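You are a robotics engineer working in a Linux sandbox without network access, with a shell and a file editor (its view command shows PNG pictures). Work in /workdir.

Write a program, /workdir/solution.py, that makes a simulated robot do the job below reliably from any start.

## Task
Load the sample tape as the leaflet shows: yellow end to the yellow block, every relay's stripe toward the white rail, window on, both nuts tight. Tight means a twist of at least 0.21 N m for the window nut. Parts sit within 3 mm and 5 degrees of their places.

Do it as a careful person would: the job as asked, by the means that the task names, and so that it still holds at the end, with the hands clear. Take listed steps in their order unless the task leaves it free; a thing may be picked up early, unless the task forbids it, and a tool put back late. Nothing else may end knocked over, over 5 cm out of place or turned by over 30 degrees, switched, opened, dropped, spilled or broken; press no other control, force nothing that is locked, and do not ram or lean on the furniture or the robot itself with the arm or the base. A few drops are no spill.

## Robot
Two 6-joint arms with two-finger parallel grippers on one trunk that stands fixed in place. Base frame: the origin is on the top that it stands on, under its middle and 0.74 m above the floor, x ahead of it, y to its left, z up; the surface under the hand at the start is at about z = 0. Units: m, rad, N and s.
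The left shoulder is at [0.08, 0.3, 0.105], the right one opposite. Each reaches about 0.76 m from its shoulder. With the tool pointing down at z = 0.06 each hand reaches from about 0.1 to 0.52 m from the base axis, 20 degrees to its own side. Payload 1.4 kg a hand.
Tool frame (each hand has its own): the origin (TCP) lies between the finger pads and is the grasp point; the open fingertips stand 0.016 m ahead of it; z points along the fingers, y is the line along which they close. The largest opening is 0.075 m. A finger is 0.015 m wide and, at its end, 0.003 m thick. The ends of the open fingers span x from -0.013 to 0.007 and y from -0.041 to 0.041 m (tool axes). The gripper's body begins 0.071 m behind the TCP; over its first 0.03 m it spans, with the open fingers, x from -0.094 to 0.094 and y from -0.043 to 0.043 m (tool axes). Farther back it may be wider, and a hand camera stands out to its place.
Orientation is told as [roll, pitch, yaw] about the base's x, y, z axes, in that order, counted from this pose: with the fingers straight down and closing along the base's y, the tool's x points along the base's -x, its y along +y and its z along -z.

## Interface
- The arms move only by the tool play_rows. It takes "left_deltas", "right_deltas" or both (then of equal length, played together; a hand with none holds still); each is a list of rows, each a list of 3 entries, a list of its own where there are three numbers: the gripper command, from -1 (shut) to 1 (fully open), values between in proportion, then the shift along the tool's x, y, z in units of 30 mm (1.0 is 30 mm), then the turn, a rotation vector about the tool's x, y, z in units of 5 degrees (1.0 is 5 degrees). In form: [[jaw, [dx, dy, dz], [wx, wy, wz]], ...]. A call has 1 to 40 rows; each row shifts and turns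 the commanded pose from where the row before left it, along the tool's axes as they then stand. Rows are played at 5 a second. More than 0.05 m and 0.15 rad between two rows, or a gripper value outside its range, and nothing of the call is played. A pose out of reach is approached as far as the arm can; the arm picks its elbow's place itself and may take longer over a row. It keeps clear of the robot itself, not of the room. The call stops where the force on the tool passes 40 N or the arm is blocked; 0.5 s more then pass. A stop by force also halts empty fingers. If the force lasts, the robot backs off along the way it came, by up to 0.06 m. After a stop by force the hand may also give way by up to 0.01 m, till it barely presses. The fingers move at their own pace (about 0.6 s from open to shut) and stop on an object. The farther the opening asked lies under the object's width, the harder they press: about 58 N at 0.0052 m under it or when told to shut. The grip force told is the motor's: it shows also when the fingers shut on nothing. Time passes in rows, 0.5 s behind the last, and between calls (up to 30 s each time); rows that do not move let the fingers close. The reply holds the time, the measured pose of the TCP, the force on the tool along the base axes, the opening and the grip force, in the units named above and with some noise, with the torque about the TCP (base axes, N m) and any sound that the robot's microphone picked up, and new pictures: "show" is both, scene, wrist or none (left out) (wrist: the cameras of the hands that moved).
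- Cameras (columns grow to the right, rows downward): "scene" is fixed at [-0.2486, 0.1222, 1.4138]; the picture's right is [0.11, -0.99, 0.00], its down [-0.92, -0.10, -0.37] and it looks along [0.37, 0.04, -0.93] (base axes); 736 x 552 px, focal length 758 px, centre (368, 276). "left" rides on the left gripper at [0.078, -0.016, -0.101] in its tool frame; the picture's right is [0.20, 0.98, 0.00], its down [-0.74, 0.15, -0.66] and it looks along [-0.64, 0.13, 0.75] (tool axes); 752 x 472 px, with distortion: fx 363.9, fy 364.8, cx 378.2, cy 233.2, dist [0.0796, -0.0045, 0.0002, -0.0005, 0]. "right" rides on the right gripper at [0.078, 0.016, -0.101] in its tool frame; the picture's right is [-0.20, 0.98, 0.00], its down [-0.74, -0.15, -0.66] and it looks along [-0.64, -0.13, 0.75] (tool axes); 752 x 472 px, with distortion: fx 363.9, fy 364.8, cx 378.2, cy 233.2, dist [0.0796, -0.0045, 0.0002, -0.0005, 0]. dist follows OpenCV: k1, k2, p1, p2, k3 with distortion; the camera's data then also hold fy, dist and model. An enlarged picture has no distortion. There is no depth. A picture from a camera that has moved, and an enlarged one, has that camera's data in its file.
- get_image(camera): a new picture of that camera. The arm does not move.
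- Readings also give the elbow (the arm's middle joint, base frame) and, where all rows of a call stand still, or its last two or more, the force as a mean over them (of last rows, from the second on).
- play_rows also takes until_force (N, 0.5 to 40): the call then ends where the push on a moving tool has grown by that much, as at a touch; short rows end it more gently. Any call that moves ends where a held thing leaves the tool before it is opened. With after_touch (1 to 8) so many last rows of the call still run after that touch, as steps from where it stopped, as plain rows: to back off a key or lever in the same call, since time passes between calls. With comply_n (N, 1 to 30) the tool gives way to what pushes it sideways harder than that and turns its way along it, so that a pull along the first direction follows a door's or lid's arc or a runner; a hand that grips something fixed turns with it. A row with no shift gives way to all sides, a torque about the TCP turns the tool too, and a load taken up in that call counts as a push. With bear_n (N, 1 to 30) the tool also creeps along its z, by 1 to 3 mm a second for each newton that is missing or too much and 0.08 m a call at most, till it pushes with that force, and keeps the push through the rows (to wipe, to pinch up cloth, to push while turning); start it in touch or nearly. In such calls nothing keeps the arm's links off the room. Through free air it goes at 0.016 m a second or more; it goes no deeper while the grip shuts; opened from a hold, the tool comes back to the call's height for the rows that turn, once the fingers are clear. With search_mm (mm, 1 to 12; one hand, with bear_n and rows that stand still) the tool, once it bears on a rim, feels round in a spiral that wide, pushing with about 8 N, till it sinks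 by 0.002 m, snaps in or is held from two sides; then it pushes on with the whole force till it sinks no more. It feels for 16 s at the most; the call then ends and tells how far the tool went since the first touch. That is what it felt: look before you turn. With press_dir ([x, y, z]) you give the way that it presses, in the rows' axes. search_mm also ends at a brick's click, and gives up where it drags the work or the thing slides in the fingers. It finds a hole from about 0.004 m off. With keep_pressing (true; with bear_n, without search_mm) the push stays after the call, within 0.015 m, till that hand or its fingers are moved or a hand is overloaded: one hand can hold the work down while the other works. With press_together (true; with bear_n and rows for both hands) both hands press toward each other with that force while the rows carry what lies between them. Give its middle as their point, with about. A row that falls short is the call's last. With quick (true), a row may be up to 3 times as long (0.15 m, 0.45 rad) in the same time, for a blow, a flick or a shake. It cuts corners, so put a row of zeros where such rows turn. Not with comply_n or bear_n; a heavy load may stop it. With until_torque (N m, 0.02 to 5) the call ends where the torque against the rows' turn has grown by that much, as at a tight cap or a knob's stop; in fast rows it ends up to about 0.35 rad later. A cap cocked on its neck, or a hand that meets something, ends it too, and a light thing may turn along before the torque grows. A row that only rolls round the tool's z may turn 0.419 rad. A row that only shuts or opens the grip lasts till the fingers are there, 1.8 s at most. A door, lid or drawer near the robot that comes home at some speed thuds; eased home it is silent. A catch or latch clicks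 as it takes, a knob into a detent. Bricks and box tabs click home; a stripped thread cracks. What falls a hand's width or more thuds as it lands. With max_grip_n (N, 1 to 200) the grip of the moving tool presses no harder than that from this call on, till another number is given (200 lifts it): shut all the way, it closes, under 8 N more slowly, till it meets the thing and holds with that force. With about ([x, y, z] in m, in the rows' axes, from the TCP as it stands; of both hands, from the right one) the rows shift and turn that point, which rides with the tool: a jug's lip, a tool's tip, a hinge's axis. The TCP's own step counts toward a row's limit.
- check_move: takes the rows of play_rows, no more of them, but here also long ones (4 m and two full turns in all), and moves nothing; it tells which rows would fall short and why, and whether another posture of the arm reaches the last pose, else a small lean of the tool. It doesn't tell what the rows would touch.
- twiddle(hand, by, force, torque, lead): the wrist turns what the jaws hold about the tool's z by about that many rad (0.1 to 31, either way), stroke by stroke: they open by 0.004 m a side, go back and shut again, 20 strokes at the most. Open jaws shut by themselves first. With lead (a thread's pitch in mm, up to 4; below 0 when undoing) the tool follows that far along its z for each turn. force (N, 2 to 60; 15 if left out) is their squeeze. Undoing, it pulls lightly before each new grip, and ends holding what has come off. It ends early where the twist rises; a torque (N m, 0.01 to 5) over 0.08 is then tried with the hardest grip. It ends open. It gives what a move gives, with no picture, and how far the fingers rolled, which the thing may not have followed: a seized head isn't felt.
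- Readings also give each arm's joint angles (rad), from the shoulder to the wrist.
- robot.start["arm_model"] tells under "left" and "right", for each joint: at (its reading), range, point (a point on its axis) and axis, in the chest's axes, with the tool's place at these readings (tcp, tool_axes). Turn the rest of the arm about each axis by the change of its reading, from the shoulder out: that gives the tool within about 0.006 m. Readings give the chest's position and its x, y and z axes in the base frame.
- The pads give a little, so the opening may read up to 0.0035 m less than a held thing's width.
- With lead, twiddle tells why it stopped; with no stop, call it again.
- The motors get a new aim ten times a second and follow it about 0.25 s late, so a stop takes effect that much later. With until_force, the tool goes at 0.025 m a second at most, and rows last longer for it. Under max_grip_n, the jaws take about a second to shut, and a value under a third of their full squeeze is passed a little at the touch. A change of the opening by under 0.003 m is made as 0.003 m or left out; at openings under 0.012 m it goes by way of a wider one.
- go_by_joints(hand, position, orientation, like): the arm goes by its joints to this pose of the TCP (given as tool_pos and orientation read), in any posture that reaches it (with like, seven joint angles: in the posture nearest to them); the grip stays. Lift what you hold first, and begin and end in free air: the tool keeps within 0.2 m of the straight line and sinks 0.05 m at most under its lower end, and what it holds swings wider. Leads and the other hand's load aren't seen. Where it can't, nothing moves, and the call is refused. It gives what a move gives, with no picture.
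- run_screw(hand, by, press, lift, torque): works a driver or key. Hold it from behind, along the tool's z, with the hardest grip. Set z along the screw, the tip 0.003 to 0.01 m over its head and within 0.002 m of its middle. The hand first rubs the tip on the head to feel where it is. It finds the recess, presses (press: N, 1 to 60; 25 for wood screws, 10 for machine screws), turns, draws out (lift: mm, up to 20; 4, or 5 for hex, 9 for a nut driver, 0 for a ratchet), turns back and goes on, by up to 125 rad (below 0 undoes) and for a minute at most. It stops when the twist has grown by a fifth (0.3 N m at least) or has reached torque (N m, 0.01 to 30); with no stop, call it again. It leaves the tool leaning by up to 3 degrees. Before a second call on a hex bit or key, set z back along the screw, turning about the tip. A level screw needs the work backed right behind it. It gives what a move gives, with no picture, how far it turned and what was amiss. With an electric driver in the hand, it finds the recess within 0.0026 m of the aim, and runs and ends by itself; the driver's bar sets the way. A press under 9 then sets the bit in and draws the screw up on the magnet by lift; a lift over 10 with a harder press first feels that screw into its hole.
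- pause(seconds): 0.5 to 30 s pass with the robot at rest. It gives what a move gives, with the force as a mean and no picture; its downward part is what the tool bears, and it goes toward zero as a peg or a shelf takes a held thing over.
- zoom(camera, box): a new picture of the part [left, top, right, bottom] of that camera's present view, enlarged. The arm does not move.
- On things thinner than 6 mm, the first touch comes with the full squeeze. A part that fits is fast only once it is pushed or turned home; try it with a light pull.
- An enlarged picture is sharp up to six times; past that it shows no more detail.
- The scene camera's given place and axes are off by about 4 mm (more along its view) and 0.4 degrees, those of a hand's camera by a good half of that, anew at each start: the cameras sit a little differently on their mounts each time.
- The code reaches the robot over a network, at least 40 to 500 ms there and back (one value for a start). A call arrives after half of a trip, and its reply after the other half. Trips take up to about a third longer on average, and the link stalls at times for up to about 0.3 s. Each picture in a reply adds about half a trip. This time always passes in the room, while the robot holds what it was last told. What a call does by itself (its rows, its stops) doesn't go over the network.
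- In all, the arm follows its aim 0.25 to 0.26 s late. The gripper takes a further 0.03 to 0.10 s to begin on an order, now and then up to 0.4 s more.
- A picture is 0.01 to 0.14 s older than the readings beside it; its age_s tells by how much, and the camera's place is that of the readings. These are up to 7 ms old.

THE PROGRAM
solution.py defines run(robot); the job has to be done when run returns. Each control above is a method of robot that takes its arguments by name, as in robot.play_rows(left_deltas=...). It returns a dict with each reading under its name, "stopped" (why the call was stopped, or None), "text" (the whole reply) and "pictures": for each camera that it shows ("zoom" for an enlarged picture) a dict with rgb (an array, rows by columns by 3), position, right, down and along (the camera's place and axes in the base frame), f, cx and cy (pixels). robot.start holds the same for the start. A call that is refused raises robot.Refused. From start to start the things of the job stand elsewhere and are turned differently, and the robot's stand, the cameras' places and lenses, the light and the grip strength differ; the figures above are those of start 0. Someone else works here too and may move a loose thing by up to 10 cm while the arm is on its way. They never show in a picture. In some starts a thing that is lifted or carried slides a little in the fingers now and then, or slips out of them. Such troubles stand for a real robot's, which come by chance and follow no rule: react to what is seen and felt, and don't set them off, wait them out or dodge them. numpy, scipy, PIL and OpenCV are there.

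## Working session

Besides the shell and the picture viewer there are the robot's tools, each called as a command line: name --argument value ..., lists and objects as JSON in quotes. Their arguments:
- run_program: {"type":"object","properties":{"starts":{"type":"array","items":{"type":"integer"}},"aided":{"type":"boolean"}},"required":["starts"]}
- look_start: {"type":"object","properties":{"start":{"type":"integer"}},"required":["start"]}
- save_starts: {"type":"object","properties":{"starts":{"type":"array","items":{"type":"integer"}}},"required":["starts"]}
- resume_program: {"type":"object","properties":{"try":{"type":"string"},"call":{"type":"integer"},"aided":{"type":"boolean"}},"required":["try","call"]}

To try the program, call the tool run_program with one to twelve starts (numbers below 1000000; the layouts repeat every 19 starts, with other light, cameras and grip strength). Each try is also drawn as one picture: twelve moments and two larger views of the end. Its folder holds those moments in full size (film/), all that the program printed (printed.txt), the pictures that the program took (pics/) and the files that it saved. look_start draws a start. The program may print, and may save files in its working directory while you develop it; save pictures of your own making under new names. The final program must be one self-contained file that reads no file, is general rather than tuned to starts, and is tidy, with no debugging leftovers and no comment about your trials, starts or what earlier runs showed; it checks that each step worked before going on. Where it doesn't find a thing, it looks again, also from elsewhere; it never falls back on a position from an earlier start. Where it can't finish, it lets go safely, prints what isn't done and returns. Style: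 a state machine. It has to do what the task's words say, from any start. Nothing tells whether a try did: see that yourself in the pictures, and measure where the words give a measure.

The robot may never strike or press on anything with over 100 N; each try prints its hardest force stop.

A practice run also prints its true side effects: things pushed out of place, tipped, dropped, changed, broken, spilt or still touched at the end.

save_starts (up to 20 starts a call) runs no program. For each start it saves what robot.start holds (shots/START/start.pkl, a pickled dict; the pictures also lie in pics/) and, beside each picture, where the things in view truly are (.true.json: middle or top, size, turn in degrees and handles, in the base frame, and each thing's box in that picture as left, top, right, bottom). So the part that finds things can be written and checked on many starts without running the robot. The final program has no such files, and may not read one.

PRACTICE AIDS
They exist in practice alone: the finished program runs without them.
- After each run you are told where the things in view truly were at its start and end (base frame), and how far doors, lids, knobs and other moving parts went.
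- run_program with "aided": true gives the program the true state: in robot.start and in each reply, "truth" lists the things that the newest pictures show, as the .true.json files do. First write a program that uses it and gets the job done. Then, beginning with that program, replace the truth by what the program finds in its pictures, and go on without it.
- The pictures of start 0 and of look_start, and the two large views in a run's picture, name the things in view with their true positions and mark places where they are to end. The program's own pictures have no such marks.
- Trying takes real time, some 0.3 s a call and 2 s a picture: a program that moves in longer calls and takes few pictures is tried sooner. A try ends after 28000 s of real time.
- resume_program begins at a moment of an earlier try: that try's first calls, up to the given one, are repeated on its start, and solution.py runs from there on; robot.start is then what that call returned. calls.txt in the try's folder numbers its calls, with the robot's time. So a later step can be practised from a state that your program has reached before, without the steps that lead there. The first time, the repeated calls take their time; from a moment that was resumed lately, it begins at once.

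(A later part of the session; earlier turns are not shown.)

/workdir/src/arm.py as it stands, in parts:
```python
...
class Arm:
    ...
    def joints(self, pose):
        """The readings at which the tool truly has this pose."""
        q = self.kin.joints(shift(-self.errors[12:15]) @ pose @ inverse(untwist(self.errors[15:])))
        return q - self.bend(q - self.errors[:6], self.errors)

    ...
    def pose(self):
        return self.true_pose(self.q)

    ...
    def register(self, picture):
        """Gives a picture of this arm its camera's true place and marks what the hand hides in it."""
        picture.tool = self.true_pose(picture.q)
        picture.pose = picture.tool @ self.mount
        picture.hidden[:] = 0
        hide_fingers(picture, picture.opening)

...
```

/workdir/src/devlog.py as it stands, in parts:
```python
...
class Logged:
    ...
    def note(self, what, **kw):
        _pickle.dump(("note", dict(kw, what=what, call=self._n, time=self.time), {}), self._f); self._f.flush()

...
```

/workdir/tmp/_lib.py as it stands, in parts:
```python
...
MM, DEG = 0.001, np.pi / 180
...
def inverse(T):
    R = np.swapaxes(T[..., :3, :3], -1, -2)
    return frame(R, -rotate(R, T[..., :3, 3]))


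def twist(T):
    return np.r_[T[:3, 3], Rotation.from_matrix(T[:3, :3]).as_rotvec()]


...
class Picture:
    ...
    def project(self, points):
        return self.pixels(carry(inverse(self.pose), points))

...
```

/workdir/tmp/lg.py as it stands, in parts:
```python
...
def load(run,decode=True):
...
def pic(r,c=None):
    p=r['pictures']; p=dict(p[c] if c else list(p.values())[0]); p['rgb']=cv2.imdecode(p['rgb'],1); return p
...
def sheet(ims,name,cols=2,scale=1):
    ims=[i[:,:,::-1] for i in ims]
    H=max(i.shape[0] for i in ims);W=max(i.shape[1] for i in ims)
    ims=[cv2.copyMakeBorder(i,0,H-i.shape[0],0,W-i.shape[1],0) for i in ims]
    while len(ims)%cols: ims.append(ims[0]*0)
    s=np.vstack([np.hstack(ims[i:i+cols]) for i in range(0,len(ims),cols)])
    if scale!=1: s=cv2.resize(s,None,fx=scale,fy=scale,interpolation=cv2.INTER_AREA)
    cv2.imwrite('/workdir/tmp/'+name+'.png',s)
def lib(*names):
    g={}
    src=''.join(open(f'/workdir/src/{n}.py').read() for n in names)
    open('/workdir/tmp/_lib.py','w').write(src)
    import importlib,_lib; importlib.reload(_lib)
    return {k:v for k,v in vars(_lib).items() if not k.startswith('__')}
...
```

run_program --starts '[0,3,5,10,12,15]' --aided true

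```text
start 0: the program ran to its end; ended at 203 s after 105 calls; force stops 0; side effects: none; picture: runs/010_start0/film.png
truly, at the start (base frame, m): tape jig middle [0.289, 0.244, 0.029], turned -88.0 degrees; carrier strip middle [0.194, 0.507, 0.017], turned -171.0 degrees; relay middle [0.452, 0.246, 0.009], turned 6.0 degrees; relay middle [0.462, 0.1, 0.009], turned 103.0 degrees; relay middle [0.409, -0.258, 0.009], turned -9.0 degrees; relay middle [0.297, -0.176, 0.017], turned -4.0 degrees; relay middle [0.224, 0.07, 0.014], turned -2.0 degrees; relay middle [0.363, -0.042, 0.017], turned -94.0 degrees; relay middle [0.365, -0.108, 0.017], turned -166.0 degrees; relay middle [0.471, -0.015, 0.017], turned 173.0 degrees; jig window middle [0.261, 0.612, 0.021], turned 7.0 degrees; window nut middle [0.464, 0.193, 0.009], turned 117.0 degrees; window nut middle [0.291, -0.296, 0.009], turned -154.0 degrees; leaflet middle [0.607, 0.222, 0.133], turned -91.0 degrees; relay kit board middle [0.354, -0.075, 0.004], turned -88.0 degrees; window kit board middle [0.351, 0.543, 0.004], turned -88.0 degrees
truly, at the end (base frame, m): tape jig middle [0.289, 0.244, 0.029], turned -88.0 degrees; carrier strip middle [0.194, 0.507, 0.017], turned -171.0 degrees; relay middle [0.452, 0.246, 0.009], turned 6.0 degrees; relay middle [0.462, 0.1, 0.009], turned 103.0 degrees; relay middle [0.409, -0.258, 0.009], turned -9.0 degrees; relay middle [0.297, -0.176, 0.017], turned -4.0 degrees; relay middle [0.224, 0.07, 0.014], turned -2.0 degrees; relay middle [0.363, -0.042, 0.017], turned -94.0 degrees; relay middle [0.365, -0.108, 0.017], turned -166.0 degrees; relay middle [0.471, -0.015, 0.017], turned 173.0 degrees; jig window middle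 [0.261, 0.612, 0.021], turned 7.0 degrees; window nut middle [0.464, 0.193, 0.009], turned 117.0 degrees; window nut middle [0.291, -0.296, 0.009], turned -154.0 degrees; window kit board middle [0.351, 0.543, 0.004], turned -88.0 degrees
jig [  1.3   -3.11   0.     0.     0.   -23.14] res [0.63 0.74 0.91 1.3  0.94 0.77]

start 3: the program ran to its end; ended at 224 s after 104 calls; force stops 0; side effects: none; picture: runs/010_start3/film.png
truly, at the start (base frame, m): tape jig middle [0.262, 0.131, 0.029], turned -108.0 degrees; carrier strip middle [0.434, 0.533, 0.019], turned -97.0 degrees; relay middle [0.384, 0.251, 0.009], turned -75.0 degrees; relay middle [0.189, -0.231, 0.013], turned 88.0 degrees; relay middle [0.474, -0.166, 0.013], turned -122.0 degrees; relay middle [0.385, -0.082, 0.017], turned 120.0 degrees; relay middle [0.342, -0.143, 0.017], turned -98.0 degrees; relay middle [0.34, -0.209, 0.017], turned -170.0 degrees; relay middle [0.209, -0.124, 0.017], turned -90.0 degrees; jig window middle [0.187, 0.464, 0.018], turned 85.0 degrees; window nut middle [0.462, 0.084, 0.009], turned -47.0 degrees; window nut middle [0.248, -0.323, 0.012], turned 100.0 degrees; relay kit board middle [0.331, -0.175, 0.004], turned -92.0 degrees; window kit board middle [0.341, 0.474, 0.004], turned -88.0 degrees; leaflet middle [0.605, 0.097, 0.133], turned -90.0 degrees; anti-static t-shirt middle [0.602, 0.573, 0.044], its own corners (two of the hem, then the upper outer ends) [[0.508, 0.564, 0.004], [0.613, 0.592, 0.002], [0.521, 0.443, 0.012], [0.532, 0.632, 0.001]], the middle of its top edge [0.712, 0.54, 0.005], 12% lying open
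truly, at the end (base frame, m): tape jig middle [0.262, 0.131, 0.029], turned -108.0 degrees; carrier strip middle [0.434, 0.533, 0.019], turned -97.0 degrees; relay middle [0.384, 0.251, 0.009], turned -75.0 degrees; relay middle [0.267, -0.272, 0.017], turned -8.0 degrees; relay middle [0.385, -0.082, 0.017], turned 120.0 degrees; relay middle [0.34, -0.209, 0.017], turned -170.0 degrees; relay middle [0.209, -0.124, 0.017], turned -90.0 degrees; jig window middle [0.187, 0.464, 0.018], turned 85.0 degrees; window nut middle [0.462, 0.084, 0.009], turned -47.0 degrees; window nut middle [0.248, -0.323, 0.012], turned 100.0 degrees; window kit board middle [0.341, 0.474, 0.004], turned -88.0 degrees
jig [0.44 5.41 0.   0.   0.   2.2 ] res [0.81 0.55 0.77 0.99 1.12 0.78]

start 5: the program ran to its end; ended at 209 s after 104 calls; force stops 0; side effects: none; picture: runs/010_start5/film.png
truly, at the start (base frame, m): tape jig middle [0.28, 0.239, 0.029], turned -91.0 degrees; carrier strip middle [0.281, 0.516, 0.019], turned -107.0 degrees; relay middle [0.25, 0.059, 0.017], turned -93.0 degrees; relay middle [0.175, -0.208, 0.013], turned 73.0 degrees; relay middle [0.493, -0.209, 0.009], turned -26.0 degrees; relay middle [0.259, -0.178, 0.017], turned -9.0 degrees; relay middle [0.379, 0.18, 0.009], turned -95.0 degrees; relay middle [0.337, -0.05, 0.017], turned -99.0 degrees; relay middle [0.333, -0.116, 0.017], turned -171.0 degrees; relay middle [0.467, -0.034, 0.014], turned -54.0 degrees; jig window middle [0.424, 0.59, 0.021], turned -105.0 degrees; window nut middle [0.407, -0.236, 0.013], turned 159.0 degrees; window nut middle [0.335, -0.171, 0.017], turned -43.0 degrees; leaflet middle [0.604, 0.244, 0.133], turned -90.0 degrees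; relay kit board middle [0.325, -0.083, 0.004], turned -93.0 degrees; window kit board middle [0.346, 0.542, 0.004], turned -91.0 degrees
truly, at the end (base frame, m): tape jig middle [0.28, 0.239, 0.029], turned -91.0 degrees; relay middle [0.25, 0.059, 0.017], turned -93.0 degrees; relay middle [0.175, -0.208, 0.013], turned 73.0 degrees; relay middle [0.493, -0.209, 0.009], turned -26.0 degrees; relay middle [0.259, -0.178, 0.017], turned -9.0 degrees; relay middle [0.379, 0.18, 0.009], turned -95.0 degrees; relay middle [0.337, -0.05, 0.017], turned -99.0 degrees; relay middle [0.333, -0.116, 0.017], turned -171.0 degrees; relay middle [0.467, -0.034, 0.014], turned -54.0 degrees; jig window middle [0.424, 0.59, 0.021], turned -105.0 degrees; window nut middle [0.407, -0.236, 0.013], turned 159.0 degrees; window nut middle [0.335, -0.171, 0.017], turned -43.0 degrees; window kit board middle [0.346, 0.542, 0.004], turned -91.0 degrees
jig [-5.32 -0.71  0.    0.    0.   20.99] res [0.8  0.71 0.9  0.75 1.24 0.81]

start 10: the program ran to its end; ended at 221 s after 104 calls; force stops 0; side effects: none; picture: runs/010_start10/film.png
truly, at the start (base frame, m): tape jig middle [0.262, -0.129, 0.029], turned -91.0 degrees; carrier strip middle [0.155, 0.073, 0.017], turned 171.0 degrees; relay middle [0.397, -0.266, 0.009], turned -97.0 degrees; relay middle [0.327, -0.548, 0.017], turned -135.0 degrees; relay middle [0.432, -0.336, 0.008], turned -109.0 degrees; relay middle [0.225, -0.531, 0.017], turned -4.0 degrees; relay middle [0.402, -0.133, 0.009], turned -89.0 degrees; relay middle [0.291, -0.397, 0.017], turned -94.0 degrees; relay middle [0.293, -0.463, 0.017], turned -166.0 degrees; relay middle [0.168, -0.62, 0.009], turned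 -78.0 degrees; jig window middle [0.388, 0.26, 0.021], turned -91.0 degrees; window nut middle [0.072, -0.588, 0.009], turned 87.0 degrees; window nut middle [0.142, -0.426, 0.01], turned -147.0 degrees; anti-static t-shirt middle [0.552, 0.323, 0.044], its own corners (two of the hem, then the upper outer ends) [[0.458, 0.314, 0.004], [0.563, 0.342, 0.002], [0.471, 0.193, 0.012], [0.482, 0.382, 0.001]], the middle of its top edge [0.662, 0.29, 0.005], 12% lying open; window kit board middle [0.304, 0.178, 0.004], turned -90.0 degrees; relay kit board middle [0.282, -0.43, 0.004], turned -88.0 degrees
truly, at the end (base frame, m): tape jig middle [0.262, -0.129, 0.029], turned -91.0 degrees; carrier strip middle [0.155, 0.073, 0.017], turned 171.0 degrees; relay middle [0.397, -0.266, 0.009], turned -97.0 degrees; relay middle [0.327, -0.548, 0.017], turned -135.0 degrees; relay middle [0.432, -0.336, 0.008], turned -109.0 degrees; relay middle [0.225, -0.531, 0.017], turned -4.0 degrees; relay middle [0.402, -0.133, 0.009], turned -89.0 degrees; relay middle [0.291, -0.397, 0.017], turned -94.0 degrees; relay middle [0.293, -0.463, 0.017], turned -166.0 degrees; relay middle [0.168, -0.62, 0.009], turned -78.0 degrees; jig window middle [0.388, 0.26, 0.021], turned -91.0 degrees; window nut middle [0.072, -0.588, 0.009], turned 87.0 degrees; window nut middle [0.142, -0.426, 0.01], turned -147.0 degrees; relay kit board middle [0.282, -0.43, 0.004], turned -88.0 degrees; heat sealer arm middle [0.025, 0.764, 0.207], turned to -0.0 degrees (shut 0.0, open 22.0); shielding bag middle [0.36, 0.67, 0.065]
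truly, parts that move: heat sealer arm turns from 0 (shut) to 22 (open) degrees: -0 at the start, -0 to -0 on the way, -0 at the end
jig [  4.55   7.26   0.     0.     0.   -19.9 ] res [0.63 0.67 0.84 1.55 0.77 0.76]

start 12: the program ran to its end; ended at 214 s after 105 calls; force stops 0; side effects: none; picture: runs/010_start12/film.png
truly, at the start (base frame, m): tape jig middle [0.319, 0.144, 0.029], turned -91.0 degrees; carrier strip middle [0.239, 0.466, 0.019], turned -13.0 degrees; relay middle [0.199, 0.018, 0.009], turned 146.0 degrees; relay middle [0.238, -0.133, 0.017], turned -53.0 degrees; relay middle [0.412, -0.315, 0.017], turned -164.0 degrees; relay middle [0.285, -0.279, 0.017], turned -6.0 degrees; relay middle [0.421, 0.016, 0.009], turned 169.0 degrees; relay middle [0.355, -0.147, 0.017], turned -96.0 degrees; relay middle [0.355, -0.213, 0.017], turned -168.0 degrees; relay middle [0.623, -0.185, 0.009], turned 149.0 degrees; jig window middle [0.434, 0.331, 0.021], turned -85.0 degrees; window nut middle [0.532, -0.169, 0.009], turned -69.0 degrees; window nut middle [0.178, -0.149, 0.009], turned -4.0 degrees; relay kit board middle [0.345, -0.18, 0.004], turned -90.0 degrees; window kit board middle [0.346, 0.448, 0.004], turned -90.0 degrees; leaflet middle [0.598, 0.165, 0.133], turned -87.0 degrees
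truly, at the end (base frame, m): tape jig middle [0.319, 0.144, 0.029], turned -91.0 degrees; carrier strip middle [0.239, 0.466, 0.019], turned -13.0 degrees; relay middle [0.199, 0.018, 0.009], turned 146.0 degrees; relay middle [0.238, -0.133, 0.017], turned -53.0 degrees; relay middle [0.412, -0.315, 0.017], turned -164.0 degrees; relay middle [0.285, -0.279, 0.017], turned -6.0 degrees; relay middle [0.421, 0.016, 0.009], turned 169.0 degrees; relay middle [0.355, -0.213, 0.017], turned -168.0 degrees; relay middle [0.623, -0.185, 0.009], turned 149.0 degrees; jig window middle [0.434, 0.331, 0.021], turned -85.0 degrees; window nut middle [0.532, -0.169, 0.009], turned -69.0 degrees; window nut middle [0.178, -0.149, 0.009], turned -4.0 degrees; window kit board middle [0.346, 0.448, 0.004], turned -90.0 degrees
jig [-3.63  4.    0.    0.    0.    4.38] res [0.55 0.94 0.74 0.83 0.92 0.93]

start 15: the program ran to its end; ended at 240 s after 104 calls; force stops 0; side effects: none; picture: runs/010_start15/film.png
truly, at the start (base frame, m): tape jig middle [0.273, 0.023, 0.029], turned -88.0 degrees; carrier strip middle [0.239, 0.399, 0.019], turned 146.0 degrees; relay middle [0.378, -0.122, 0.008], turned 81.0 degrees; relay middle [0.416, -0.332, 0.017], turned 112.0 degrees; relay middle [0.492, -0.336, 0.009], turned -53.0 degrees; relay middle [0.285, -0.379, 0.017], turned -6.0 degrees; relay middle [0.38, 0.134, 0.009], turned 87.0 degrees; relay middle [0.355, -0.247, 0.017], turned -96.0 degrees; relay middle [0.355, -0.313, 0.017], turned -168.0 degrees; relay middle [0.146, -0.438, 0.009], turned -85.0 degrees; jig window middle [0.415, 0.424, 0.021], turned 100.0 degrees; window nut middle [0.325, -0.444, 0.009], turned -175.0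 degrees; window nut middle [0.223, -0.314, 0.017], turned 17.0 degrees; relay kit board middle [0.345, -0.28, 0.004], turned -90.0 degrees; window kit board middle [0.347, 0.362, 0.004], turned -88.0 degrees; anti-static t-shirt middle [0.602, 0.473, 0.044], its own corners (two of the hem, then the upper outer ends) [[0.508, 0.464, 0.004], [0.613, 0.492, 0.002], [0.521, 0.343, 0.012], [0.532, 0.532, 0.001]], the middle of its top edge [0.712, 0.44, 0.005], 12% lying open
truly, at the end (base frame, m): tape jig middle [0.273, 0.023, 0.029], turned -88.0 degrees; carrier strip middle [0.239, 0.399, 0.019], turned 146.0 degrees; relay middle [0.378, -0.122, 0.008], turned 81.0 degrees; relay middle [0.285, -0.379, 0.017], turned -6.0 degrees; relay middle [0.38, 0.134, 0.009], turned 87.0 degrees; relay middle [0.146, -0.438, 0.009], turned -85.0 degrees; jig window middle [0.415, 0.424, 0.021], turned 100.0 degrees; window nut middle [0.223, -0.314, 0.017], turned 17.0 degrees; window kit board middle [0.347, 0.362, 0.004], turned -88.0 degrees; relay kit board middle [0.345, -0.28, 0.004], turned -90.0 degrees; heat sealer arm middle [0.075, 0.914, 0.207], turned to -0.0 degrees (shut 0.0, open 22.0); shielding bag middle [0.41, 0.82, 0.065]
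truly, parts that move: heat sealer arm turns from 0 (shut) to 22 (open) degrees: -0 at the start, -0 to -0 on the way, -0 at the end
jig [  1.38  -0.32   0.     0.     0.   -10.7 ] res [0.52 0.51 0.82 0.99 0.8  0.82]
```

```bash
ls -la --time-style=full-iso /workdir/runs/010*/log.pkl
```

```text
-rw-r--r-- 1 agent agent 23604029 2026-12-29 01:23:13.334633008 +0000 /workdir/runs/010_start0/log.pkl
-rw-r--r-- 1 agent agent 25877644 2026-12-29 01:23:36.858633868 +0000 /workdir/runs/010_start10/log.pkl
-rw-r--r-- 1 agent agent 22603497 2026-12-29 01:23:34.642633787 +0000 /workdir/runs/010_start12/log.pkl
-rw-r--r-- 1 agent agent 23396679 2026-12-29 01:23:36.215855365 +0000 /workdir/runs/010_start15/log.pkl
-rw-r--r-- 1 agent agent 24972265 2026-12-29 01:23:29.562633601 +0000 /workdir/runs/010_start3/log.pkl
-rw-r--r-- 1 agent agent 25633502 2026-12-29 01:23:34.214633771 +0000 /workdir/runs/010_start5/log.pkl
```

```bash
cd /workdir
cd tmp && cat > ds.py <<'E'
from lg import *
class R0:
    def __init__(s,start): s.start=start
def dataset(G,path):
    log=load(path); start=log[0][2]
    for c in start['pictures']: start['pictures'][c]=pic(start,c)
    room=G['Room'](); arms={s:G['Arm'](R0(start),s,room) for s in('left','right')}
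    D=dict(arms=arms,room=room,pics=[]); last=None
    for n,kw,r in log:
        if n=='note':
            if kw['what']=='mount': arms[kw['side']].mount=kw['mount']; D['mount'+kw['side']]=kw
            elif kw['what']=='calib': arms['left'].errors,arms['right'].errors=kw['errors']; D['calib']=kw
            elif kw['what']=='things': D['truth']=kw['seen']
            elif 'side' in kw: last=kw
        elif n=='zoom':
            P=G['Picture'](pic(r)); a=arms[last['side']]; P.arm=a; P.opening=last['opening']; P.q=a.kin.joints(P.pose@G['inverse'](a.stated_mount)); P.note=last; P.tag=last['what']; D['pics'].append(P)
    for P in D['pics']: P.arm.register(P)
    return D
E
cat > v1.py <<'E'
from ds import *
G=lib('kin','vis','parts','hand','arm'); globals().update(G)
np.set_printoptions(precision=2,suppress=True,linewidth=170)
for p in sorted(glob.glob('/workdir/runs/010_*')):
    D=dataset(G,p)
    for s,a in D['arms'].items(): print(p[-7:],s,round(D['mount'+s]['score'],2),twist(inverse(a.stated_mount)@a.mount)*np.r_[[1000]*3,[57]*3],a.errors[:12]/DEG,a.errors[12:18]*1000)
    if p.endswith('10'): sheet([P.rgb for P in D['pics'] if P.tag=='surveyA'],'a',cols=3,scale=.68)
E
python v1.py
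```

```text
_start0 left 0.87 [ 0.28  1.6  -3.15 -0.14  0.14  0.2 ] [ 1.66 -1.14  0.45 -0.53  2.47 -1.27 -0.   -0.01 -0.08  0.   -0.42 -0.  ] [-1.18 -1.18 -0.31 -0.1  -0.15 -0.38]
_start0 right 0.89 [ 0.15  0.66 -1.35  0.09 -0.08  0.21] [-1.42 -0.22  0.08  2.61 -1.36  0.7  -0.   -0.08  0.04  0.03 -0.06  0.  ] [ 1.18  1.18 -1.98  0.59 -0.79  1.18]
start10 left 0.9 [ 0.7  -0.07  3.74  0.23 -0.   -0.11] [ 1.26 -0.53 -0.18 -4.18  0.21 -1.48 -0.   -0.09 -0.02 -0.17  0.11  0.  ] [-0.86 -0.8   0.55  0.33 -0.77  0.65]
start10 right 0.82 [ 0.08 -0.68 -0.06  0.1  -0.02  0.12] [-0.98 -0.06  0.23 -1.12  0.98  1.98  0.    0.04 -0.09 -0.   -0.24 -0.  ] [ 0.86  0.8   1.05 -0.84 -0.24 -0.85]
start12 left 0.87 [ 1.76 -2.87 -4.64 -0.13  0.    0.25] [ 0.31 -1.06  0.45 -1.61  1.54 -5.16  0.   -0.04 -0.05 -0.12  0.04  0.  ] [ 0.44 -3.38  0.5  -0.05  0.25 -0.82]
start12 right 0.89 [ 2.2  -0.22  0.88 -0.05 -0.2   0.  ] [ 1.46 -0.29 -0.26 -1.97  3.74 -0.1  -0.   -0.09 -0.01 -0.06  0.11  0.  ] [-0.44  3.38 -0.05  1.29  0.67  0.71]
start15 left 0.86 [-1.87 -0.46  0.61  0.04  0.09  0.08] [ 0.62 -0.49 -0.02 -1.36  0.27 -1.54  0.   -0.08  0.01 -0.04 -0.27 -0.  ] [-0.27 -1.25  0.92  0.39 -0.02  0.21]
start15 right 0.87 [ 0.98  0.01 -0.07  0.02 -0.11 -0.08] [-0.08 -0.14 -0.09  0.04  1.47  2.51 -0.   -0.08 -0.01  0.05 -0.11  0.  ] [ 0.27  1.25  0.13  0.4  -0.46 -0.32]
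_start3 left 0.86 [ 1.87  1.3  -0.51 -0.04  0.06  0.12] [-0.03 -0.75  0.26 -1.68  0.29  5.69  0.    0.05 -0.02 -0.   -0.48 -0.  ] [-0.03  0.46  0.46 -0.75 -0.5  -0.35]
_start3 right 0.88 [-0.9  -0.38  2.49  0.13 -0.15 -0.25] [-0.12 -0.07 -0.04 -1.1   0.2  -3.86 -0.   -0.08 -0.01 -0.01  0.11  0.  ] [ 0.04 -0.46  0.73 -0.48  0.91 -0.21]
_start5 left 0.89 [ 1.4   2.87 -0.65  0.05  0.08 -0.08] [-1.05 -0.42  0.27 -0.16  0.02 -2.73  0.   -0.07 -0.05  0.28 -0.77 -0.  ] [ 0.74 -0.62  1.38  0.16 -0.2  -0.67]
_start5 right 0.87 [ 0.72 -0.55  0.32  0.01 -0.08  0.05] [ 0.9  -0.48  0.19 -2.34  0.52  0.56  0.   -0.09 -0.01 -0.03 -0.02 -0.  ] [-0.74  0.62 -1.3   0.59  0.71  0.82]
```

View /workdir/tmp/a.png

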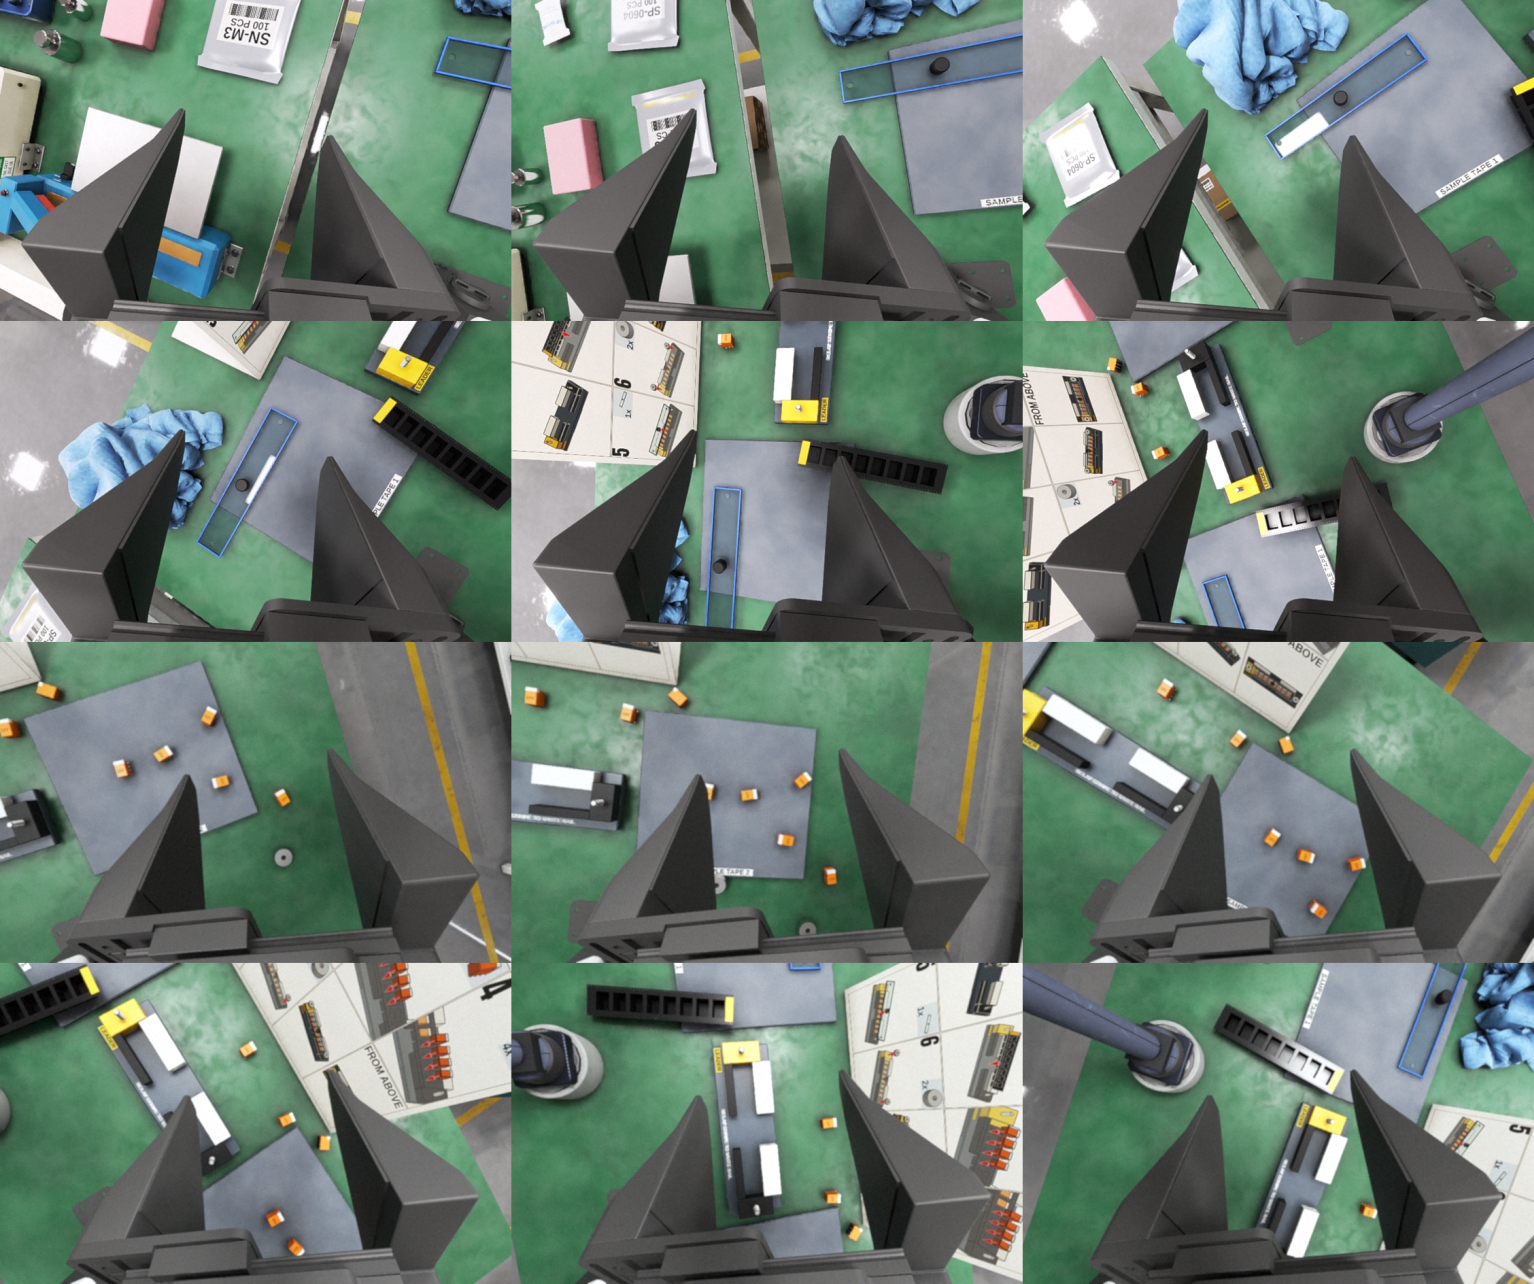

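```bash
cd /workdir/tmp && cat > v2.py <<'E'
from ds import *
G=lib('kin','vis','parts','hand','arm'); globals().update(G)
ims=[]
for p in sorted(glob.glob('/workdir/runs/010_*')):
    D=dataset(G,p)
    row=[P for P in D['pics'] if P.tag=='inspect' and P.note['kind']=='relay']+[P for P in D['pics'] if P.tag=='inspect' and P.note['kind']=='nut']
    for P in row:
        u,v=P.project(P.note['pose'][:3,3]); im=cv2.getRectSubPix(P.rgb,(340,340),(float(u),float(v))); ims.append(cv2.resize(im,(156,156),interpolation=cv2.INTER_AREA))
    while len(ims)%10: ims.append(ims[0]*0)
sheet(ims,'a',cols=10)
E
python v2.py
```

```text
(no output)
```

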